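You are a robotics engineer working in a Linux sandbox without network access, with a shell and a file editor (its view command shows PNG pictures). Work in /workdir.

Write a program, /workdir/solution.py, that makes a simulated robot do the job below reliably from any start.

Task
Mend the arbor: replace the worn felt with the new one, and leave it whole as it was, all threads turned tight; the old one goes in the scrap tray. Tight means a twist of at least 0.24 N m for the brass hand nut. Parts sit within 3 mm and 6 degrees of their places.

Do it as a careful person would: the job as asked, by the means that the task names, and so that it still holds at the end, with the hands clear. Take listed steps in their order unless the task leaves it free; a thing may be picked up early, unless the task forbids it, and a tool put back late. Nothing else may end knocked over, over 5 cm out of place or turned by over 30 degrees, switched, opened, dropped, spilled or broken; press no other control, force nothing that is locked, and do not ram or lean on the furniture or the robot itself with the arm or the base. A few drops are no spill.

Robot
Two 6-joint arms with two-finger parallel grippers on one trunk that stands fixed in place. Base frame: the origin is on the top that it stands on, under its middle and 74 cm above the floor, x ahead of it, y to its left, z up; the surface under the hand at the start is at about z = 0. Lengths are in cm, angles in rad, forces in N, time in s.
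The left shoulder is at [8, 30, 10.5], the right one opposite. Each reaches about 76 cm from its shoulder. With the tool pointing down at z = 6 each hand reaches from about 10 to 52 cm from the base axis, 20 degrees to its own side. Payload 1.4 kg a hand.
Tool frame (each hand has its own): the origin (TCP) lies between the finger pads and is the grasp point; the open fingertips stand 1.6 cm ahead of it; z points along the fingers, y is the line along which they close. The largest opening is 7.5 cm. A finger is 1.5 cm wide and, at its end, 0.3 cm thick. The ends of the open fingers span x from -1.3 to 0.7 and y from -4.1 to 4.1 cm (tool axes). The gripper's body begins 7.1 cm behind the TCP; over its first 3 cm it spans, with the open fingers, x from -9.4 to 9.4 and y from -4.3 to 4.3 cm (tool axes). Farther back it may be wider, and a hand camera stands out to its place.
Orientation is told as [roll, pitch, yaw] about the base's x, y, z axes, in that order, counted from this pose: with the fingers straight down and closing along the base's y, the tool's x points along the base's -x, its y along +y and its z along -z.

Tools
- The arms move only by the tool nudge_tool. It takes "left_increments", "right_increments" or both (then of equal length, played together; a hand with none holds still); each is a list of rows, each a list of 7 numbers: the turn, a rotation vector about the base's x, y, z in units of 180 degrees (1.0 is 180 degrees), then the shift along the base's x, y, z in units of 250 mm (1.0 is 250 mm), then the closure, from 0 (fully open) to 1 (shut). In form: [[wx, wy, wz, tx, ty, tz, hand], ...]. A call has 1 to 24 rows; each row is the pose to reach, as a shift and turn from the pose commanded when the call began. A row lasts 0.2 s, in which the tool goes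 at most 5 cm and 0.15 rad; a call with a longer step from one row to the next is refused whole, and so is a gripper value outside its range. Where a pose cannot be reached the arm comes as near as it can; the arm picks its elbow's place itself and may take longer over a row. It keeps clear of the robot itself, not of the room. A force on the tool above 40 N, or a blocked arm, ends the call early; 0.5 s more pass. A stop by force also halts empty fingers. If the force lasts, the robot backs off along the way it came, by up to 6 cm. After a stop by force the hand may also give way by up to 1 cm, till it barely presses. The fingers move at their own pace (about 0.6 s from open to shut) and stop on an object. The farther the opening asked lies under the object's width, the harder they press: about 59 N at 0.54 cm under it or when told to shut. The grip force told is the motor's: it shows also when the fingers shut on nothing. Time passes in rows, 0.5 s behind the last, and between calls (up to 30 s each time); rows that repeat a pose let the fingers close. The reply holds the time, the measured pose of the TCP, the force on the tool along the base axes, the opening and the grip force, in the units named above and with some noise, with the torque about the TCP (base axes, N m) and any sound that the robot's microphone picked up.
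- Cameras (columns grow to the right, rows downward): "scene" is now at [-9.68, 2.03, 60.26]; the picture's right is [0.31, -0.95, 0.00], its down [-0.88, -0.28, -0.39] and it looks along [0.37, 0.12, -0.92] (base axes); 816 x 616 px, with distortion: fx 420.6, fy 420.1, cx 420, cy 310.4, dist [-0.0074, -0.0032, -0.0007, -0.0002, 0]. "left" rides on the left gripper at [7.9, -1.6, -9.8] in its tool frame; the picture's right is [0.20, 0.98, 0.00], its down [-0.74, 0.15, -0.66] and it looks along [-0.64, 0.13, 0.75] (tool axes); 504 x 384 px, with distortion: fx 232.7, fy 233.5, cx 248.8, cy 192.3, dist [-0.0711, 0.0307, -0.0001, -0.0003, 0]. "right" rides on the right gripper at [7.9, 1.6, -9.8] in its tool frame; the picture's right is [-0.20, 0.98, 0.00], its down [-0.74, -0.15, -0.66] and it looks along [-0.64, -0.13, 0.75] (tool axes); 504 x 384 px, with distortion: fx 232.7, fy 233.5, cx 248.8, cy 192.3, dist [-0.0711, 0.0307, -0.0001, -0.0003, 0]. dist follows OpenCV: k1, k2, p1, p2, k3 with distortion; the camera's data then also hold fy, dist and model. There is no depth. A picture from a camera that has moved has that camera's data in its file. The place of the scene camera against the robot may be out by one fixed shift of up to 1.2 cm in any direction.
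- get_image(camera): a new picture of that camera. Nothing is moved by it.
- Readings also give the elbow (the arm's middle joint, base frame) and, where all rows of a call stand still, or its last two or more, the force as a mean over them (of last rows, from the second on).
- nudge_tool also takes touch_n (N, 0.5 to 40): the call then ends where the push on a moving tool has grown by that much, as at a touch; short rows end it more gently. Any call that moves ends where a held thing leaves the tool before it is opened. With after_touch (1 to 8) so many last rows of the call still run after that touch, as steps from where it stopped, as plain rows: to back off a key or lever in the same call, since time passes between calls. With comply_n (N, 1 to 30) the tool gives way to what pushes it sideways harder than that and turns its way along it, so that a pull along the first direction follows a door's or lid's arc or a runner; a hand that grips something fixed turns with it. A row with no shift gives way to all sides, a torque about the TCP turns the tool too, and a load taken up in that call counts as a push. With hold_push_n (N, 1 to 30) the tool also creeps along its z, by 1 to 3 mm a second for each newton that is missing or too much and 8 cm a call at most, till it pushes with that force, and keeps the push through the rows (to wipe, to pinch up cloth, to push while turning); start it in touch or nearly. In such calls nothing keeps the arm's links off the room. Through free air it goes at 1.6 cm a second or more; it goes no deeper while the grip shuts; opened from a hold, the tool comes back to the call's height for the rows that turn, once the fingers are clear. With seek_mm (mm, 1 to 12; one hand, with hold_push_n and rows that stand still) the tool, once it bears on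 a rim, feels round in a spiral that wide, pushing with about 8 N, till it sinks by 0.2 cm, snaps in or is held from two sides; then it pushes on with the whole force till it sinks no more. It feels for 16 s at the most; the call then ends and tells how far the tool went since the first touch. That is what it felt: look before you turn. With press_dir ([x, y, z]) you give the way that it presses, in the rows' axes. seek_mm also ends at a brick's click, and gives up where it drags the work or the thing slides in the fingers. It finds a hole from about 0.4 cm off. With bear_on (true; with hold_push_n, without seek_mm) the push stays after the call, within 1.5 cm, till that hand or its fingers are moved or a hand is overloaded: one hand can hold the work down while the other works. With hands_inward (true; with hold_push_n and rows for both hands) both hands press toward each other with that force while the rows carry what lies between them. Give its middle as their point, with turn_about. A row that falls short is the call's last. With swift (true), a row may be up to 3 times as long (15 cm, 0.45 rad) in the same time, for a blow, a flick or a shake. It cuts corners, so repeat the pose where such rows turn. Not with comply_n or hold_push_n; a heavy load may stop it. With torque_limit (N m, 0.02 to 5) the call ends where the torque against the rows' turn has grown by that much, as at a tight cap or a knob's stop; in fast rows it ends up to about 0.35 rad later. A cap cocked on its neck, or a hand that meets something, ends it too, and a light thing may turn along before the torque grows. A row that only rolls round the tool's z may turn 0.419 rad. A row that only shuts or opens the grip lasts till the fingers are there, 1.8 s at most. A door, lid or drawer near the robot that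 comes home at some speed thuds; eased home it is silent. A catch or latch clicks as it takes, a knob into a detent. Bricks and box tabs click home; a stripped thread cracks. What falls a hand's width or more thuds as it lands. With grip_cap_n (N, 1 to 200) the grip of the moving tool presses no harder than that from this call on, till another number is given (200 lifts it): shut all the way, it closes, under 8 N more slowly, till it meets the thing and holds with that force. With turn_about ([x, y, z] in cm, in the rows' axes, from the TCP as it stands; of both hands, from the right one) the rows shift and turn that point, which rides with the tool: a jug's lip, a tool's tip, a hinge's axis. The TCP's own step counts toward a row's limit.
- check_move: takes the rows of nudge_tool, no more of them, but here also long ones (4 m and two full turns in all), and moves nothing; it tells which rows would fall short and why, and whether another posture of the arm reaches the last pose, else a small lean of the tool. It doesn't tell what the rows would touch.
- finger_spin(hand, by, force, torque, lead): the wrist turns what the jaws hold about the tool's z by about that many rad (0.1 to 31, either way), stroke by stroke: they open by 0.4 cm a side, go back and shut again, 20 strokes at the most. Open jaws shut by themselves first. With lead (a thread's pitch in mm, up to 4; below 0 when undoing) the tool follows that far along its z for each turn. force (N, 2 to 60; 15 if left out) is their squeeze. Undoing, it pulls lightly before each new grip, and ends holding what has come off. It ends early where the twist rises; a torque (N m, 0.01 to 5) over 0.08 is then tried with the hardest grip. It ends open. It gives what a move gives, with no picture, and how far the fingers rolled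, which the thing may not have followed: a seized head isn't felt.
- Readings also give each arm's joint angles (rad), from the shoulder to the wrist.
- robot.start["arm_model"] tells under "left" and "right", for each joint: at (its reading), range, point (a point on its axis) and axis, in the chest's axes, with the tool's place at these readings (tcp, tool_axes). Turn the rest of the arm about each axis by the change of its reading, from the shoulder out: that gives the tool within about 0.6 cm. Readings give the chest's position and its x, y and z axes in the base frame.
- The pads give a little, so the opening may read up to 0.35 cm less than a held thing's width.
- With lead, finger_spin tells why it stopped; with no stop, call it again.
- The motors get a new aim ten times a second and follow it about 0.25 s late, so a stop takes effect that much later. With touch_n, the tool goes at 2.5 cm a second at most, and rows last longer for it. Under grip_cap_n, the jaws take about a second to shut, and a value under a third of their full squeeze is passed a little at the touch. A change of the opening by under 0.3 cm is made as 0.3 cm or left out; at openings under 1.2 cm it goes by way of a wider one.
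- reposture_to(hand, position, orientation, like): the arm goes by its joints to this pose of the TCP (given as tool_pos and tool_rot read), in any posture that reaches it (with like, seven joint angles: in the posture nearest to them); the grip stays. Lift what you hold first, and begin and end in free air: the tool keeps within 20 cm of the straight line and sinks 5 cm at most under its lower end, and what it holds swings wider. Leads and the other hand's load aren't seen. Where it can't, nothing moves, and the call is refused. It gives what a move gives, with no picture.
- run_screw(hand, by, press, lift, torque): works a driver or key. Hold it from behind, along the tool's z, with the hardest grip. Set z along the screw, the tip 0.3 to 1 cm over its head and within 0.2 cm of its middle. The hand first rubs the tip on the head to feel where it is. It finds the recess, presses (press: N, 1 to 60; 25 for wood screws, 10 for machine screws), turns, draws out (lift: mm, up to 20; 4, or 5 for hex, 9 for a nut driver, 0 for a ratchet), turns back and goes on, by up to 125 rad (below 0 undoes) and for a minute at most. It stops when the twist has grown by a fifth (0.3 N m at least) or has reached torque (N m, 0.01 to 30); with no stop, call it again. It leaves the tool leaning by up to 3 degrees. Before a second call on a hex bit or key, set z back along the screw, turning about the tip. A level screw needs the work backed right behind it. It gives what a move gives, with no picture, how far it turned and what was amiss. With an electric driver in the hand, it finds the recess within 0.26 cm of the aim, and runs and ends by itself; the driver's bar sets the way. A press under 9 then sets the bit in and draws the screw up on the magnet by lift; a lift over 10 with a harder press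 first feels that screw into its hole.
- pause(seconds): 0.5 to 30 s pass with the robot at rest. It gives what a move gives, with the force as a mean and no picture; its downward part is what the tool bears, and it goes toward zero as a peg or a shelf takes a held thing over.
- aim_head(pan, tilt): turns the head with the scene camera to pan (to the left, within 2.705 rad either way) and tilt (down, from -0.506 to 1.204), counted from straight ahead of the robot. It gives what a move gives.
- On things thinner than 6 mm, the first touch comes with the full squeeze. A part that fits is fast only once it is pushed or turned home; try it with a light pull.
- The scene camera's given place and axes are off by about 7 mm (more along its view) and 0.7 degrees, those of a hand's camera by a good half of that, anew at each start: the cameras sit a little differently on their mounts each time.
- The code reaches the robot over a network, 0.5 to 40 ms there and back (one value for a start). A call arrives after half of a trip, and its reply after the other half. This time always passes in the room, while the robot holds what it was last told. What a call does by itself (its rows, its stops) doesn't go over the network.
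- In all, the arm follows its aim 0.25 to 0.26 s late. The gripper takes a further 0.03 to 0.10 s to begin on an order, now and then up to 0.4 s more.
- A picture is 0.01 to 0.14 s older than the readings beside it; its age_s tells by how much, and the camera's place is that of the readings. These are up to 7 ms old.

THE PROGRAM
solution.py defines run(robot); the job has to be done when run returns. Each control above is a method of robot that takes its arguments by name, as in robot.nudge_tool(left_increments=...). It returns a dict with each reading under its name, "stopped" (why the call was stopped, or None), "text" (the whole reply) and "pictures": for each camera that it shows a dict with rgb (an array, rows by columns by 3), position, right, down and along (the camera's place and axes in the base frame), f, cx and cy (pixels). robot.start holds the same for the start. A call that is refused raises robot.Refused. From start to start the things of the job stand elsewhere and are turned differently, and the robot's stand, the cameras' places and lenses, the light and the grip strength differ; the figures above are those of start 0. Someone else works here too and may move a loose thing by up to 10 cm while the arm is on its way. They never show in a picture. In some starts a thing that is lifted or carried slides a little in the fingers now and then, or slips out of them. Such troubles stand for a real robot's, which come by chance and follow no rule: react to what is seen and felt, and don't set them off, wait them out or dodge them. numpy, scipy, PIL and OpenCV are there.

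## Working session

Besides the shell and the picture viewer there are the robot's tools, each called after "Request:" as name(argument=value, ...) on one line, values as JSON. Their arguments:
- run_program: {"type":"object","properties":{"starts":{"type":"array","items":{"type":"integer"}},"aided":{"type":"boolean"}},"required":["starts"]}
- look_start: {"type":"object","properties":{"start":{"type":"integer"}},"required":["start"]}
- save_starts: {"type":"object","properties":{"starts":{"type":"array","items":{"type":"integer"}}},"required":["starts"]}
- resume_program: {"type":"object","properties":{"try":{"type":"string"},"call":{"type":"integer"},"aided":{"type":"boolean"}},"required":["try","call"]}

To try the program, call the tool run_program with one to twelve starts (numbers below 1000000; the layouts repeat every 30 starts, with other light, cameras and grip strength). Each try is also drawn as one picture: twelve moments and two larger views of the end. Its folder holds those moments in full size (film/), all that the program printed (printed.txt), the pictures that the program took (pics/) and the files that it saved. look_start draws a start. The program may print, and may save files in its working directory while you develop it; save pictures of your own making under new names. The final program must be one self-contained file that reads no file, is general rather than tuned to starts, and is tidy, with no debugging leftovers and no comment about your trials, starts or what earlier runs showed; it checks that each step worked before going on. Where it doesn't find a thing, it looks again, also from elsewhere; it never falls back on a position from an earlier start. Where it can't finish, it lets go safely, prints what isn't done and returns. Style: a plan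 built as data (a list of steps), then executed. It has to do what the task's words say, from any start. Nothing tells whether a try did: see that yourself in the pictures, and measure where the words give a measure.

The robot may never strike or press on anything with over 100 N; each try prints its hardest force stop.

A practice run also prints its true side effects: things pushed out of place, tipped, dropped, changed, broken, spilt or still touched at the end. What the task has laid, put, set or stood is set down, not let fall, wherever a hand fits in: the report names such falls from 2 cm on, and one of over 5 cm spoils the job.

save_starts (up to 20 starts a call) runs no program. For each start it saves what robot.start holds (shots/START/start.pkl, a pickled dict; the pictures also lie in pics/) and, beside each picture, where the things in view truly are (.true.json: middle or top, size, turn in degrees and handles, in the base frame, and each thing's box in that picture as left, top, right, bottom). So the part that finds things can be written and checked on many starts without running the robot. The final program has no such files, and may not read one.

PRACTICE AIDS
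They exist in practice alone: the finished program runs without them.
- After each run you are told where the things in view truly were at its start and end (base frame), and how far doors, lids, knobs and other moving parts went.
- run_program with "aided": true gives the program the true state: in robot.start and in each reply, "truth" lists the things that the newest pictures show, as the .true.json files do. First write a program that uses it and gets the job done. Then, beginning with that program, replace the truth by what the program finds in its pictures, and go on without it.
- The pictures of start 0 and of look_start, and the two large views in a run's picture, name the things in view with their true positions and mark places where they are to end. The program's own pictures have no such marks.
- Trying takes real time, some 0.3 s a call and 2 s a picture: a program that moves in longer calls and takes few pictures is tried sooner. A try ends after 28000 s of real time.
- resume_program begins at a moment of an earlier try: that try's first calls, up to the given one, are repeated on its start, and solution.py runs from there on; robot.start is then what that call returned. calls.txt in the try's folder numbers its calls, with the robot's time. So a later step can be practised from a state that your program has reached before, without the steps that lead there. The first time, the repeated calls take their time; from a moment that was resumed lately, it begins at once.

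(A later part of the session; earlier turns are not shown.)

```bash
cd /workdir; cat src/10_geometry.py src/20_vision.py
```

```text
"""Replace the worn felt on the polishing arbor. Lengths in cm, angles in rad, forces in N."""
from collections import namedtuple
from copy import copy
from functools import cached_property
from itertools import product

import cv2
import numpy as np
from scipy.sparse.csgraph import dijkstra
from scipy.spatial.transform import Rotation

# ---------------------------------------------------------------- shapes

Colour = namedtuple('Colour', 'tint tolerance')  # as View.tint gives it, less the mat's
MAT = Colour((-0.1, 0., 0.), (0.6, 0.07, 0.09))
BRASS = Colour((0., 0.38, -0.58), (0.8, 0.2, 0.28))
STEEL = Colour((0.25, 0.15, 0.13), (0.7, 0.09, 0.12))
SOOT = Colour((-0.7, 0.2, 0.), (0.5, 0.14, 0.15))
CREAM = Colour((0.8, 0.21, -0.01), (0.5, 0.1, 0.11))
PAPER = Colour((0.7, 0.18, 0.06), (0.45, 0.08, 0.08))
ORANGE = Colour((0., 0.85, -0.62), (0.8, 0.3, 0.35))
BLUE = Colour((-0.2, -0.04, 0.21), (0.6, 0.1, 0.11))

Part = namedtuple('Part', 'name colour radius height wall hole seat grip_depth soft')
NUT = Part('brass hand nut', BRASS, 1.825, 1.9, 1.38, 0.63, 12.0, 1.45, False)
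FLANGE = Part('steel flange', STEEL, 2.135, 1.1, 1.03, 0.625, 10.9, 0.85, False)
WORN_FELT = Part('worn felt', SOOT, 2.91, 2.5, 2.44, 0.64, 8.4, 1.8, True)
NEW_FELT = Part('new felt', CREAM, 2.91, 2.5, 2.44, 0.64, 8.4, 1.8, True)
RIM_BEVEL, HOLE_BEVEL = 0.07, 0.11

PLATE = np.array([4.5, 5.5, 1.22])
BOLT_X, BOLT_Y, BOLT_RADIUS, BOLT_LOW, BOLT_TOP = 3.3, 4.3, 0.675, 1.39, 1.54
COLLAR_RADIUS, COLLAR_TOP = 2.25, 5.56
SPINDLE_RADIUS, SPINDLE_TOP = 0.58, 13.4
THREAD_PITCH = 0.175
TRAY = np.array([6.5, 6.0, 3.0])
TRAY_FLOOR = 0.4
LEAFLET_HALF_WIDTH, LEAFLET_LENGTH, LEAFLET_LEAN = 21., 29.7, 0.47

OPENING = 7.5
FINGER_REACH = 1.6
FINGER_EDGE = np.array([[-4.39, 0.18, -2.66], [-0.66, -0.04, 1.36], [0.51, 0.01, 1.58],
                        [0.54, 0.28, 1.60], [0.59, 0.74, -1.19], [0.60, 2.51, -5.43]])
UP = np.array([0., 0., 1.])
TOOL_DOWN = np.diag([-1., 1., -1.])


class Pose(namedtuple('Pose', 'p R')):
    """A rigid placement: position p and axes R (columns)."""

    def __matmul__(self, other):
        return Pose(self.p + self.R @ other.p, self.R @ other.R)

    def __call__(self, points):
        return np.asarray(points, float) @ self.R.T + self.p

    @property
    def inverse(self):
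        return Pose(-self.R.T @ self.p, self.R.T)

    def moved(self, shift, turn=(0, 0, 0), pivot=None):
        pivot = self.p if pivot is None else pivot
        R = rotation(turn)
        return Pose(pivot + R @ (self.p - pivot) + shift, R @ self.R)

    def way_to(self, other):
        return other.p - self.p, Rotation.from_matrix(other.R @ self.R.T).as_rotvec()


def rotation(vector):
    return Rotation.from_rotvec(vector).as_matrix()


def square_up(matrix):
    u, _, vt = np.linalg.svd(matrix)
    return u @ vt


def upright(position, yaw=0.):
    return Pose(np.array(position, float), rotation(yaw * UP))


def pointing_down(position, yaw):
    return Pose(np.array(position, float), rotation(yaw * UP) @ TOOL_DOWN)


def levelled(pose, height=0.):
    return upright([*pose.p[:2], height], heading(pose.R[:, 0]))


def heading(vector):
    return np.arctan2(vector[..., 1], vector[..., 0])


def wrap(angle):
    return (angle + np.pi) % (2 * np.pi) - np.pi


def line(a, b, n):
    a, b = np.array(a, float), np.array(b, float)
    share = (np.arange(n) + 0.5) / n
    return np.c_[a + share[:, None] * (b - a), np.tile((b - a) / np.linalg.norm(b - a), (n, 1))]


def circle(x, y, z, radius, n):
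    angle = np.linspace(0, 2 * np.pi, n, endpoint=False)
    c, s, zero = np.cos(angle), np.sin(angle), np.zeros(n)
    return np.c_[x + radius * c, y + radius * s, z + zero, -s, c, zero]


def rectangle(x, y, z, n, corner=0.):
    sides = [line([k * x, corner - y, z], [k * x, y - corner, z], n) for k in (-1, 1)]
    return np.vstack(sides + [line([corner - x, k * y, z], [x - corner, k * y, z], n) for k in (-1, 1)])


def grid(xs, ys, step, z=0.):
    x, y = np.meshgrid(np.arange(xs[0], xs[1] + 1e-6, step), np.arange(ys[0], ys[1] + 1e-6, step))
    return np.c_[x.ravel(), y.ravel(), np.full(x.size, z)]


def flanks(low, high, radius, eye, n):
    """The two lines along which an upright cylinder ends as seen from the eye."""
    half = np.arccos(min(1, radius / np.hypot(*eye[:2])))
    ends = [radius * np.array([np.cos(a), np.sin(a)]) for a in heading(eye) + np.array([-half, half])]
    return np.vstack([line([*end, low], [*end, high], n) for end in ends])


def unhidden(edges, eye, solids):
    """The edge points (rows of place and direction) that no cylinder (x, y, low, high, radius) hides."""
    point = edges[:, :3]
    ray = eye - point
    ray[:, 2] = np.where(np.abs(ray[:, 2]) < 1e-6, 1e-6, ray[:, 2])
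    seen = np.ones(len(point), bool)
    for x, y, low, high, radius in solids:
        ends = np.clip((np.array([[low + 0.04], [high - 0.04]]) - point[:, 2]) / ray[:, 2], 0, 1)
        first, last = ends.min(0), ends.max(0)
        off = point[:, :2] - [x, y]
        nearest = np.clip(-(off * ray[:, :2]).sum(1) / ((ray[:, :2] ** 2).sum(1) + 1e-9), first, last)
        seen &= (last == first) | (np.linalg.norm(off + nearest[:, None] * ray[:, :2], axis=1) > radius - 0.04)
    return edges[seen]


def wall_edges(part, top, eye):
    """The edges of a part's outer wall, and the solid that this wall is."""
    low, high = top - part.wall, top - RIM_BEVEL
    edges = [circle(0, 0, high, part.radius, 64), circle(0, 0, low, part.radius, 56), flanks(low, high, part.radius, eye, int(2 * part.wall))]
    return np.vstack(edges), (0, 0, low, high, part.radius)


def hole_edges(part, top, eye):
    """The mouth of a part's hole, and what shows of its other end."""
    mouth, end = (circle(0, 0, z, part.hole, 20) for z in (top - HOLE_BEVEL, top - part.height + HOLE_BEVEL))
    ray = eye - end[:, :3]
    at_mouth = end[:, :2] + ray[:, :2] / ray[:, 2:] * (part.height - 2 * HOLE_BEVEL)
    return np.vstack([mouth, end[np.linalg.norm(at_mouth, axis=1) < part.hole - 0.15]])


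def part_outline(part, squash=1.):
    """Outline of a loose part about the middle of its top face, squashed along its y."""
    def outline(eye):
        edges, solid = wall_edges(part, 0, eye)
        return np.vstack([unhidden(edges, eye, [solid]), hole_edges(part, 0, eye)]) * np.tile([1, squash, 1], 2)
    return outline


def arbor_outline(stack, low=0., high=np.inf):
    """Outline of the arbor about the foot of its axis; stack maps its parts to the heights of their tops."""
    stack = dict(stack)

    def outline(eye):
        x, y, z = PLATE
        edges = [circle(0, 0, COLLAR_TOP, COLLAR_RADIUS, 40), rectangle(x, y, z, 15, 0.7)]
        solids = [(0, 0, z, 3, 2.6), (0, 0, 3, COLLAR_TOP, COLLAR_RADIUS), (0, 0, COLLAR_TOP, 7.8, 1.3),
                  (0, 0, 7.8, NEW_FELT.seat, FLANGE.radius), (0, 0, NEW_FELT.seat, 13, SPINDLE_RADIUS)]
        for bolt in product((-BOLT_X, BOLT_X), (-BOLT_Y, BOLT_Y)):
            edges += [circle(*bolt, top, BOLT_RADIUS, 12) for top in (BOLT_LOW, BOLT_TOP)]
            solids.append((*bolt, z, BOLT_TOP, BOLT_RADIUS))
        for wall, solid in (wall_edges(part, top, eye) for part, top in stack.items()):
            edges.append(wall)
            solids.append(solid)
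        if not stack:
            edges.append(circle(0, 0, NEW_FELT.seat, FLANGE.radius, 56))
        if NUT not in stack:
            bare = max([NEW_FELT.seat, *stack.values()])
            edges += [circle(0, 0, SPINDLE_TOP, 0.53, 16), flanks(bare, 13, SPINDLE_RADIUS, eye, 6)]
        edges = unhidden(np.vstack(edges), eye, solids)
        if NUT in stack:
            edges = np.vstack([edges, hole_edges(NUT, stack[NUT], eye)])
        return edges[(edges[:, 2] >= low) & (edges[:, 2] <= high)]
    return outline


def tray_outline(eye):
    return rectangle(*TRAY, 24, 1.2)


def on_leaflet(across, up):
    """A point of the leaflet's face, from the middle of its foot; the leaflet leans back along x."""
    return [up * np.sin(LEAFLET_LEAN), across, up * np.cos(LEAFLET_LEAN)]


def leaflet_corners(margin=0.):
    half, low, high = LEAFLET_HALF_WIDTH + margin, -margin, LEAFLET_LENGTH + margin
    return np.array([on_leaflet(*corner) for corner in ((-half, low), (half, low), (half, high), (-half, high))])


def leaflet_border(margin=0., n=30):
    corners = leaflet_corners(margin)
    return np.vstack([line(a, b, n) for a, b in zip(corners, np.roll(corners, 1, 0))])


def finger_outline(gap):
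    pieces = []
    for side in (-1, 1):
        corner = (FINGER_EDGE + [0, gap / 2, 0]) * [1, side, 1]
        pieces += [line(a, b, n) for a, b, n in zip(corner, corner[1:], (24, 5, 2, 12, 18))]
    return lambda eye: np.vstack(pieces)


# ---------------------------------------------------------------- seeing

Fit = namedtuple('Fit', 'pose support count')


def camera_pose(picture):
    axes = np.array([picture['right'], picture['down'], picture['along']], float).T
    return Pose(np.array(picture['position'], float), square_up(axes))


class View:
    """A picture with the place of its camera."""

    def __init__(self, picture, pose=None, mat=None):
        self.picture, self.rgb, self.mat = picture, np.ascontiguousarray(picture['rgb']), mat
        self.pose = camera_pose(picture) if pose is None else pose
        self.focal = np.array([picture['f'], picture.get('fy', picture['f'])], float)
        self.centre = np.array([picture['cx'], picture['cy']], float)
        self.dist = np.array(picture.get('dist', np.zeros(5)), float)
        self.open = np.zeros(self.rgb.shape[:2], np.uint8)
        self.open[3:-3, 3:-3] = 1

    def from_pose(self, pose):
        other = copy(self)
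        other.pose = pose
        return other

    def pixel(self, points):
        local = (np.asarray(points, float) - self.pose.p) @ self.pose.R
        x, y = (np.clip(local[..., i] / np.maximum(local[..., 2], 1e-3), -2.5, 2.5) for i in (0, 1))
        k1, k2, p1, p2, k3 = self.dist
        r2 = np.minimum(x * x + y * y, 2.5)
        scale = 1 + r2 * (k1 + r2 * (k2 + r2 * k3))
        return self.centre + self.focal * np.stack([x * scale + 2 * p1 * x * y + p2 * (r2 + 2 * x * x),
                                                    y * scale + p1 * (r2 + 2 * y * y) + 2 * p2 * x * y], -1)

    def sample(self, image, pixels):
        pixels = pixels.astype(np.float32)
        return cv2.remap(image, pixels[..., 0], pixels[..., 1], cv2.INTER_LINEAR)

    def shows(self, pixels):
        u, v = np.moveaxis(np.round(pixels).astype(int), -1, 0)
        return self.open[np.clip(v, 0, self.open.shape[0] - 1), np.clip(u, 0, self.open.shape[1] - 1)] > 0

    def cover(self, points, margin=2, convex=True):
        """Leave out what the body with these corners hides."""
        corners = np.round(self.pixel(points[self.pose.inverse(points)[:, 2] > 0.5])).astype(np.int32)
        if len(corners) > 2:
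            corners = cv2.convexHull(corners) if convex else corners
            cv2.fillPoly(self.open, [corners], 0)
            cv2.polylines(self.open, [corners], True, 0, 2 * margin + 1)

    @cached_property
    def tint(self):
        """Log brightness, red against green, and blue against green."""
        red, green, blue = cv2.split(np.log(cv2.GaussianBlur(self.rgb.astype(np.float32), (0, 0), 0.7) + 4))
        return np.dstack([(red + green + blue) / 3, red - green, blue - green])

    def commonest_tint(self, points):
        pixels = self.pixel(points)
        tints = self.sample(self.tint, pixels[self.shows(pixels)][:, None])[:, 0]
        alike = np.abs(tints[::7, None, 1:] - tints[:, 1:]).max(2) < 0.03
        return np.median(tints[alike[alike.sum(1).argmax()]], 0)

    def likeness(self, colour):
        return np.exp(-0.5 * (((self.tint - self.mat - colour.tint) / colour.tolerance) ** 4).sum(2)).astype(np.float32)

    def share(self, likeness, points):
        """The mean likeness over each row of points, of which half at least should be in sight."""
        pixels = self.pixel(points)
        seen = self.shows(pixels)
        return (self.sample(likeness, pixels) * seen).sum(1) / np.maximum(seen.sum(1), points.shape[1] / 2)

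    @cached_property
    def gradient(self):
        red, green, blue = cv2.split(cv2.GaussianBlur(self.rgb.astype(np.float32), (0, 0), 0.6))
        grey = (red + green + blue) / 3
        channels = np.dstack([grey, 1.5 * (red - green), 1.5 * (blue - (red + green) / 2)])
        level = 8 * (cv2.GaussianBlur(grey, (0, 0), 9) + 20)[..., None]
        return [cv2.Sobel(channels, cv2.CV_32F, dx, 1 - dx) / level for dx in (1, 0)]

    def edge_strength(self, pixels, normals):
        gx, gy = (self.sample(g, pixels) for g in self.gradient)
        nx, ny = normals.T[:, :, None, None].astype(np.float32)
        return np.maximum(np.linalg.norm(gx * nx + gy * ny, axis=2) - 0.7 * np.linalg.norm(gy * nx - gx * ny, axis=2), 0)

    def trace(self, outline, pose):
        """The outline's visible points, with their pixels and normals in the picture."""
        edges = outline(pose.inverse(self.pose.p))
        points = pose(edges[:, :3])
        pixels = self.pixel(points)
        along = self.pixel(points + 0.01 * edges[:, 3:] @ pose.R.T) - pixels
        along /= np.linalg.norm(along, axis=1, keepdims=True) + 1e-12
        seen = self.shows(pixels)
        return points[seen], pixels[seen], np.c_[-along[:, 1], along[:, 0]][seen]

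    def nearest_edges(self, pixels, normals, reach):
        """For each point: how far along its normal the likeliest edge lies, and how clear that edge is."""
        steps = np.arange(-reach, reach + 0.01, 0.5)
        across = pixels[:, None] + steps[None, :, None] * normals[:, None]
        aside = np.c_[-normals[:, 1], normals[:, 0]][:, None]
        edge = sum(self.edge_strength(across + k * aside, normals) for k in (-1, 0, 1)) / 3
        inner = edge[:, 1:-1]
        score = ((inner >= edge[:, :-2]) & (inner > edge[:, 2:])) * np.sqrt(inner) * np.exp(-1.4 * (steps[1:-1] / reach) ** 2)
        best, rows = score.argmax(1) + 1, np.arange(len(pixels))
        a, b, c = (edge[rows, best + k] for k in (-1, 0, 1))
        offset = steps[best] + 0.25 * np.clip((a - c) / np.minimum(a - 2 * b + c, -1e-9), -1, 1)
        return offset, (score.max(1) > 0) * np.clip((b - 0.012) / 0.03, 0, 1)

    def slide(self, outline, pose, radius):
        """The shift of the outline in the picture that suits the edges best, and its score."""
        _, pixels, normals = self.trace(outline, pose)
        if len(pixels) < 12:
            return np.zeros(2), 0.
        span = np.arange(-radius, radius + 1.)
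        shifts = np.stack(np.meshgrid(span, span), -1).reshape(-1, 2)
        score = np.minimum(self.edge_strength(pixels[:, None] + shifts, normals), 0.06).mean(0) / 0.06
        return shifts[score.argmax()], score.max()

    def slid(self, outline, pose, radius):
        shift, score = self.slide(outline, pose, radius)
        depth = self.pose.inverse(self.trace(outline, pose)[0].mean(0))[2] if score else 0.
        return pose.moved(self.pose.R[:, :2] @ (shift / self.focal * depth)), score

    def jacobian(self, points, pivot):
        """Change of the points' pixels with a shift and a turn about the pivot."""
        moves = [np.broadcast_to(axis, points.shape) for axis in np.eye(3)] + [np.cross(axis, points - pivot) for axis in np.eye(3)]
        return np.stack([(self.pixel(points + 1e-4 * move) - self.pixel(points)) / 1e-4 for move in moves], -1)

    def fit(self, outline, expected, spread, start=None, pivot=None, reaches=(4, 3, 2, 2)):
        """Lay an outline on the picture's edges; spread is how far its shift and turn may be from the expected."""
        pivot = expected.p if pivot is None else pivot
        pose = expected if start is None else start
        prior = np.diag(1 / np.asarray(spread, float) ** 2)
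        for reach in reaches:
            points, pixels, normals = self.trace(outline, pose)
            if len(points) < 12:
                return Fit(pose, 0., len(points))
            offset, clear = self.nearest_edges(pixels, normals, reach)
            hub = (pose @ expected.inverse)(pivot)
            astray = np.r_[hub - pivot, expected.way_to(pose)[1]]
            slope = np.einsum('ni,nij->nj', normals, self.jacobian(points, hub))
            step = np.zeros(6)
            for width in (reach, reach / 2, reach / 3, reach / 4):
                weighted = slope.T * clear / (1 + ((offset - slope @ step) / width) ** 2) ** 2
                step = np.linalg.solve(weighted @ slope + prior, weighted @ offset - prior @ astray)
            pose = pose.moved(step[:3], step[3:], hub)
        return Fit(pose, float(np.mean((clear > 0.3) & (np.abs(offset - slope @ step) < 0.9))), len(points))


def spread(shift, tilt, yaw=None, height=None):
    return [shift, shift, shift if height is None else height, tilt, tilt, tilt if yaw is None else yaw]


def fit_arbor_afresh(view, stack, expected):
    """Find the arbor's plate and its top separately, then fit the whole."""
    plate, top = arbor_outline(stack, high=2), arbor_outline(stack, low=8)
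    tries = [(view.slide(plate, pose, 14), pose) for pose in (expected.moved(0, turn * UP) for turn in np.linspace(-0.15, 0.15, 7))]
    (plate_shift, _), pose = max(tries, key=lambda found: found[0][1])
    hub = pose([0, 0, SPINDLE_TOP])
    slopes, shifts = [], []
    for outline, shift in ((plate, plate_shift), (top, view.slide(top, pose, 30)[0])):
        points = view.trace(outline, pose)[0][::6]
        slopes.append(view.jacobian(points, hub).reshape(-1, 6))
        shifts.append(np.tile(shift, len(points)))
    slope, shift = np.vstack(slopes), np.concatenate(shifts)
    loose = spread(1., 0.08)
    step = np.linalg.solve(slope.T @ slope / 9 + np.diag(1 / np.square(loose)), slope.T @ shift / 9)
    return view.fit(arbor_outline(stack), pose, loose, pose.moved(step[:3], step[3:], hub), hub, (6, 5, 4, 3, 2, 2))


def cover_hand(view, tool, gap):
    for side in (-1, 1):
        corner = np.vstack([FINGER_EDGE, [[0.6, 2.7, -7], [-8, 0, -7]]])
        view.cover(tool((corner + [0, gap / 2, 0]) * [1, side, 1]), convex=False)
    view.cover(tool([[x, y, z] for x in (-9, 1) for y in (-6.4, 6.4) for z in (-6.2, -9)]))


def cover_part(view, part, pose):
    view.cover(pose(np.vstack([circle(0, 0, z, part.radius, 24)[:, :3] for z in (0, -part.wall)])))


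def fit_camera_mount(picture, told, gap):
    """The hand camera's place on the tool, from where the fingers show in its picture."""
    view, fingers, tool = View(picture, told), finger_outline(gap), upright([0, 0, 0])
    guesses = [view.slid(fingers, tool.moved(depth * told.R[:, 2]), 24) for depth in np.linspace(-1.8, 1.8, 13)]
    guesses.sort(key=lambda guess: -guess[1])
    fits = [view.fit(fingers, tool, spread(0.4, 0.006), guess, told.p, (6, 4, 3, 2, 2)) for guess, _ in guesses[:3]]
    best = max(fits, key=lambda fit: fit.support)
    return best._replace(pose=best.pose.inverse @ told)
```

View /workdir/v/s.png

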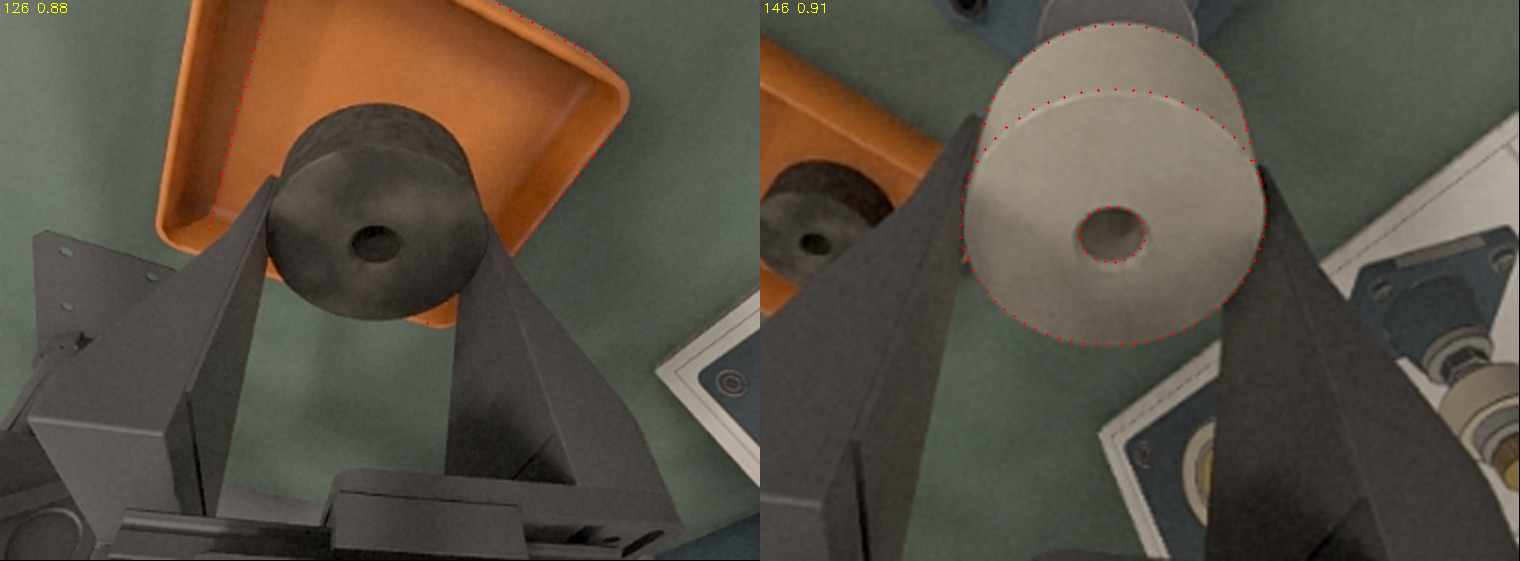

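```bash
cd /workdir; cat src/25_find.py src/30_arm.py src/40_route.py
```

```text
Looks = namedtuple('Looks', 'colour inside outside outline yaws step least')
BENCH = (-4., 42.), (-24., 41.)


def looks_of(part):
    face = np.vstack([circle(0, 0, 0, radius, 12) for radius in (part.hole + 0.35, part.radius - 0.3)])
    beside = np.vstack([circle(0, 0, -part.wall / 2, part.radius + 0.5 + part.wall / 4, 20), circle(0, 0, 0, 0.15, 6)])
    return Looks(part.colour, face, beside, part_outline(part), [0.], 0.35, 0.6)


def arbor_looks(stack):
    x, y, z = PLATE
    return Looks(BLUE, rectangle(x - 0.6, y - 0.6, z, 6), rectangle(x + 1, y + 1, z / 2, 6), arbor_outline(stack),
                 np.radians(np.arange(-90, 90, 10)), 0.6, 0.55)


TRAY_LOOKS = Looks(ORANGE, rectangle(*(TRAY - [0.6, 0.6, 0]), 8, 0.5), rectangle(*(TRAY + [0.8, 0.8, 0]), 8), tray_outline,
                   np.radians(np.arange(-90, 90, 10)), 0.6, 0.55)
LEAFLET_LOOKS = Looks(PAPER, leaflet_border(-1., 10), leaflet_border(1.2, 10), lambda eye: leaflet_border(),
                      np.radians(np.arange(-60, 61, 4)), 1., 0.4)


def likely_places(view, looks, area, height=0.):
    """Level poses in this area of the bench at which the picture has the thing's colour, the best first."""
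    places, likeness = grid(*area, looks.step, height), view.likeness(looks.colour)
    scores = np.zeros((len(looks.yaws), len(places)))
    for score, yaw in zip(scores, looks.yaws):
        for sign, points in ((1, looks.inside), (-1, looks.outside)):
            score += sign * view.share(likeness, places[:, None] + upright([0, 0, 0], yaw)(points[:, :3]))
    for _ in range(4):
        turn, spot = np.unravel_index(scores.argmax(), scores.shape)
        if scores[turn, spot] > 0.3:
            yield upright(places[spot], looks.yaws[turn]), scores[turn, spot]
        scores[:, np.linalg.norm(places - places[spot], axis=1) < 2.5] = 0


def find(view, looks, area, height=0.):
    """The pose of a thing in this area of the bench, or None."""
    best, best_score = None, 0.
    for guess, score in likely_places(view, looks, area, height):
        start = view.slid(looks.outline, guess, 8)[0]
        fit = view.fit(looks.outline, guess, spread(2 * looks.step, 0.01, 0.15, 0.3), start, reaches=(5, 4, 3, 2, 2))
        if fit.support > looks.least and fit.support + score > best_score:
            best, best_score = fit.pose, fit.support + score
    return best


def around(place, reach):
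    return tuple((middle - reach, middle + reach) for middle in place[:2])


# ---------------------------------------------------------------- the left arm

class Trouble(Exception):
    """Something did not go as it should."""


class Slip(Trouble):
    """The part has left the fingers."""


class Chain:
    """Kinematics of the arm, for many postures at once."""

    def __init__(self, start):
        model = start['arm_model']['left']
        chest = Pose(np.array(start['chest position']), np.array(start['chest axes']).T)
        self.used = np.linalg.norm(model['axis'], axis=1) > 0.5
        self.rest = np.array(model['at'])[self.used]
        self.low, self.high = np.array(model['range'])[self.used].T
        self.points = chest(model['point'])[self.used]
        axes = np.array(model['axis'])[self.used] @ chest.R.T
        self.axes = axes / np.linalg.norm(axes, axis=1, keepdims=True)
        self.tool = chest @ Pose(np.array(model['tcp']), square_up(np.array(model['tool_axes']).T))

    def forward(self, angles):
        """The tool's places and axes, and how they change with each joint."""
        shift, R = np.zeros((len(angles), 3)), np.tile(np.eye(3), (len(angles), 1, 1))
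        points, axes = [], []
        for point, axis, angle in zip(self.points, self.axes, (angles - self.rest).T):
            points.append(R @ point + shift)
            axes.append(R @ axis)
            R = R @ rotation(angle[:, None] * axis)
            shift = points[-1] - R @ point
        places = R @ self.tool.p + shift
        slopes = np.concatenate([np.cross(axes, places - points), axes], 2).transpose(1, 2, 0)
        return places, R @ self.tool.R, slopes

    def misfit(self, angles, places, axes):
        now, now_axes, slopes = self.forward(angles)
        return np.c_[places - now, Rotation.from_matrix(axes @ now_axes.transpose(0, 2, 1)).as_rotvec()], slopes

    def bearing(self, places):
        return heading(places - self.points[0])

    def inverse(self, places, axes):
        """Joint angles for tool poses that point about downward, and whether they meet them."""
        bearing = self.bearing(places)
        angles = np.tile(self.rest, (len(places), 1))
        angles[:, 0], angles[:, 5] = -bearing, wrap(heading(-axes[:, :, 0]) - bearing)
        weight = np.repeat([1., 20.], 3)
        for _ in range(30):
            error, slopes = self.misfit(angles, places, axes)
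            error, slopes = error * weight, slopes * weight[:, None]
            if np.abs(error).max() < 1e-3:
                break
            across = slopes.transpose(0, 2, 1)
            step = np.linalg.solve(across @ slopes + 0.1 * np.eye(6), across @ error[..., None])[..., 0]
            angles += step / np.maximum(1, np.abs(step).max(1, keepdims=True) / 0.5)
        return angles, np.abs(error).max(1) < 0.02


class Hand:
    """The left hand. Its poses are true ones: sightings of the arbor teach it how its readings are off."""
    DOUBT = np.r_[np.radians([1.5, 1.5, 1.5, 2.5, 2.5, 2.5]), 1.3, 1.3, 0.6]
    NOISE = np.repeat([0.08, 0.005], 3)
    DITHER = np.outer([12, 12, -9, -9, 6, 6, -4, -4, 2, 0], [1, 1, -1, 1, 1, 1]) / 1000
    ROWS = 24

    def __init__(self, robot):
        self.robot, self.chain = robot, Chain(robot.start)
        self.joint_offsets, self.base_offset, self.sightings = np.zeros(6), np.zeros(3), []
        self.take(robot.start)
        self.closure, self.mat = 1 - min(1, self.gap / OPENING), None
        self.told_mount = self.mount = self.read.inverse @ camera_pose(robot.start['pictures']['left'])

    def take(self, reply):
        self.read = Pose(np.array(reply['left_tool_pos']), Rotation.from_euler('xyz', reply['left_tool_rot']).as_matrix() @ TOOL_DOWN)
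        self.gap, self.force, self.moment = reply['left_finger_gap'], np.array(reply['left_force']), np.array(reply['left_moment'])

    @property
    def joints(self):
        return self.chain.inverse(self.read.p[None], self.read.R[None])[0]

    @property
    def tool(self):
        places, axes, _ = self.chain.forward(self.joints + self.joint_offsets)
        return Pose(places[0] + self.base_offset, axes[0])

    def joints_for(self, places, axes):
        """The joint readings at these poses, and whether they are within reach."""
        angles, met = self.chain.inverse(places - self.base_offset, axes)
        angles -= self.joint_offsets
        return angles, met & np.all((angles > self.chain.low + 0.01) & (angles < self.chain.high - 0.01), 1)

    def as_read(self, poses, dither=False):
        """The readings at these poses. A dying shake of the joints at the end frees them of their friction."""
        angles, _ = self.joints_for(np.array([pose.p for pose in poses]), np.array([pose.R for pose in poses]))
        if dither:
            angles = np.vstack([angles, angles[-1] + self.DITHER])
        return [Pose(*pose) for pose in zip(*self.chain.forward(angles)[:2])]

    def learn(self, true_tool):
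        """Refit the offsets to all sightings, with this one of where the tool is now."""
        self.sightings.append((self.joints[0], *true_tool))
        angles, places, axes = (np.array(column) for column in zip(*self.sightings))
        trust = 1 / self.NOISE / max(1, len(angles) / 6) ** 0.5
        for _ in range(3):
            offsets = np.r_[self.joint_offsets, self.base_offset]
            error, slopes = self.chain.misfit(angles + self.joint_offsets, places - self.base_offset, axes)
            slopes = np.concatenate([slopes, np.tile(np.eye(6, 3), (len(angles), 1, 1))], 2)
            matrix = np.vstack([*(slopes * trust[:, None]), np.diag(1 / self.DOUBT)])
            offsets += np.linalg.lstsq(matrix, np.r_[(error * trust).ravel(), -offsets / self.DOUBT], rcond=None)[0]
            self.joint_offsets, self.base_offset = offsets[:6], offsets[6:]

    def picture(self):
        picture = self.robot.get_image(camera='left')['pictures']['left']
        self.read = camera_pose(picture) @ self.told_mount.inverse
        return picture

    def look(self):
        """A new view from the hand, without what the hand itself hides."""
        view = View(self.picture(), self.tool @ self.mount, self.mat)
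        cover_hand(view, self.tool, self.gap)
        return view

    def rows(self, origin, readings):
        ways = (origin.way_to(reading) for reading in readings)
        return [[*map(float, turn / np.pi), *map(float, shift / 25), float(self.closure)] for shift, turn in ways]

    def can_follow(self, poses):
        rows = self.rows(self.read, self.as_read(poses))
        return 'fall short' not in self.robot.check_move(left_increments=rows)['text']

    def send(self, rows, **options):
        reply = self.robot.nudge_tool(left_increments=rows, **options)
        self.take(reply)
        if 'left the tool' in reply['text']:
            raise Slip('the part slipped out of the fingers')
        return reply['stopped']

    def follow(self, poses, pace=3., dither=False, **options):
        """Go through the poses in straight lines, at so many cm a row. Returns why it stopped early."""
        path = [self.tool]
        for pose in poses:
            start, (shift, turn) = path[-1], path[-1].way_to(pose)
            count = int(np.ceil(max(np.linalg.norm(shift) / pace, np.linalg.norm(turn) / 0.145, 1e-6)))
            path += [start.moved(shift * k / count, turn * k / count) for k in range(1, count + 1)]
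        readings = self.as_read(path, dither)
        for first in range(0, len(readings) - 1, self.ROWS):
            stopped = self.send(self.rows(readings[first], readings[first + 1:first + 1 + self.ROWS]), **options)
            if stopped:
                return stopped
        return None

    def go(self, *poses, **options):
        stopped = self.follow(poses, **options)
        if stopped:
            raise Trouble(f'the arm was stopped ({stopped})')

    def rise(self, height, **options):
        self.go(self.tool.moved(height * UP), **options)

    def shut(self, force):
        self.closure = 1.
        self.send(self.rows(self.read, [self.read]), grip_cap_n=force)

    def open(self, gap=OPENING):
        self.closure = 1 - min(1, gap / OPENING)
        self.send(self.rows(self.read, [self.read]))


# ---------------------------------------------------------------- keeping clear

Solid = namedtuple('Solid', 'pose half rounding')
MARGIN = 1.5
TRAVEL_HEIGHTS = 7.5, 17.2
ROLL_LIMIT, ROLL_LEVER = 1.9, 5.


def post(place, low, high, radius):
    return Solid(upright([*place[:2], (low + high) / 2]), np.array([0, 0, (high - low) / 2]), radius)


def box(pose, middle, half):
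    return Solid(pose @ upright(middle), np.array(half, float), 0.)


def distance(solid, points):
    out = np.abs(solid.pose.inverse(points)) - solid.half
    beside = np.linalg.norm(np.maximum(out[..., :2], 0), axis=-1) + np.minimum(out[..., :2].max(-1), 0)
    return np.maximum(beside - solid.rounding, out[..., 2])


def hand_shape(gap):
    """Points on the fingers, the gripper's body and the camera, in the tool frame."""
    points = []
    for z in (1.6, 0.8, 0., -1.2, -2.7, -4., -5.2):
        far = np.interp(z, [-6.4, -2.7, 1.6], [-9.4, -4.4, -0.7])
        thick = np.interp(z, [-5.4, -1.2, 1.6], [2.5, 0.75, 0.3])
        points += [[x, side * (gap / 2 + y), z] for x in np.linspace(far, 0.6, 3) for y in (0, thick) for side in (-1, 1)]
    half = max(5., gap / 2 + 2.6)
    points += [[x, y, -6.4] for x in np.linspace(-9.4, 0.8, 6) for y in np.linspace(-half, half, 7)]
    points += list(rectangle(5.1, half, -10, 5)[:, :3] - [4.3, 0, 0])
    points += [[8.8 + x, -1.8 + y, -10.8 + z] for x, y, z in product((-6, -4, -2, 0, 2), (-2, 0, 2), (-2, 2))]
    return np.array(points)


class Router:
    """Ways for the upright hand among solids. A station is x, y, z and the tool's roll against the arm's bearing."""

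    def __init__(self, hand, shape, solids):
        self.hand, self.shape, self.solids = hand, shape, solids

    def axes(self, stations):
        return rotation((self.hand.chain.bearing(stations[:, :3]) + stations[:, 3])[:, None] * UP) @ TOOL_DOWN

    def poses(self, stations):
        return [Pose(*pose) for pose in zip(stations[:, :3], self.axes(stations))]

    def station(self, pose):
        return np.r_[pose.p, wrap(heading(-pose.R[:, 0]) - self.hand.chain.bearing(pose.p))]

    def reachable(self, stations):
        return self.hand.joints_for(stations[:, :3], self.axes(stations))[1]

    def clearance(self, stations):
        points = stations[:, None, :3] + self.shape @ self.axes(stations).transpose(0, 2, 1)
        return np.min([distance(solid, points).min(1) for solid in self.solids], 0)

    @staticmethod
    def apart(a, b):
        return np.linalg.norm((a - b) * [1, 1, 1, ROLL_LEVER], axis=-1)

    def between(self, a, b, step):
        return np.linspace(a, b, 2 + int(self.apart(a, b) / step))[1:]

    def route(self, goal):
        """Poses along a short clear way to the goal, or None. Near its ends the way may be as tight as they are."""
        ends = np.array([self.station(self.hand.tool), goal])
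        tight = self.clearance(ends) - 0.2

        def passable(a, b):
            stations = self.between(a, b, 1.)
            from_ends = self.apart(stations[:, None], ends)
            needed = np.minimum(MARGIN, (tight + 0.2 * np.maximum(0, from_ends - 6)).min(1))
            return np.all(self.clearance(stations) >= needed) and np.all(self.reachable(stations) | (from_ends[:, 0] < 3))

        low, high = TRAVEL_HEIGHTS
        box_low, box_high = [*ends[:, :2].min(0) - 9, low, -ROLL_LIMIT], [*ends[:, :2].max(0) + 9, high, ROLL_LIMIT]
        above = [[*end[:2], z, end[3]] for end in ends for z in np.linspace(low, high, 7)]
        beside = [np.r_[point[:3], end[3]] for end in ends for point in circle(*end[:3], 6., 12)]
        nodes = np.vstack([above, beside, np.random.default_rng(0).uniform(box_low, box_high, (300, 4))])
        nodes = np.vstack([ends, nodes[self.reachable(nodes) & (self.clearance(nodes) >= min(MARGIN, tight.max()))]])
        cost, passed = self.apart(nodes[:, None], nodes) + 1, set()
        for _ in range(600):
            before = dijkstra(cost, indices=1, return_predecessors=True)[1]
            if before[0] < 0:
                break
            way = [0]
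            while way[-1] != 1:
                way.append(before[way[-1]])
            legs = list(zip(way, way[1:]))
            blocked = next((leg for leg in legs if leg not in passed and not passable(*nodes[list(leg)])), None)
            if blocked is None:
                return self.poses(np.vstack([self.between(nodes[a], nodes[b], 3.) for a, b in legs]))
            passed.update(legs[:legs.index(blocked)])
            cost[blocked] = cost[blocked[::-1]] = 0
        return None
```

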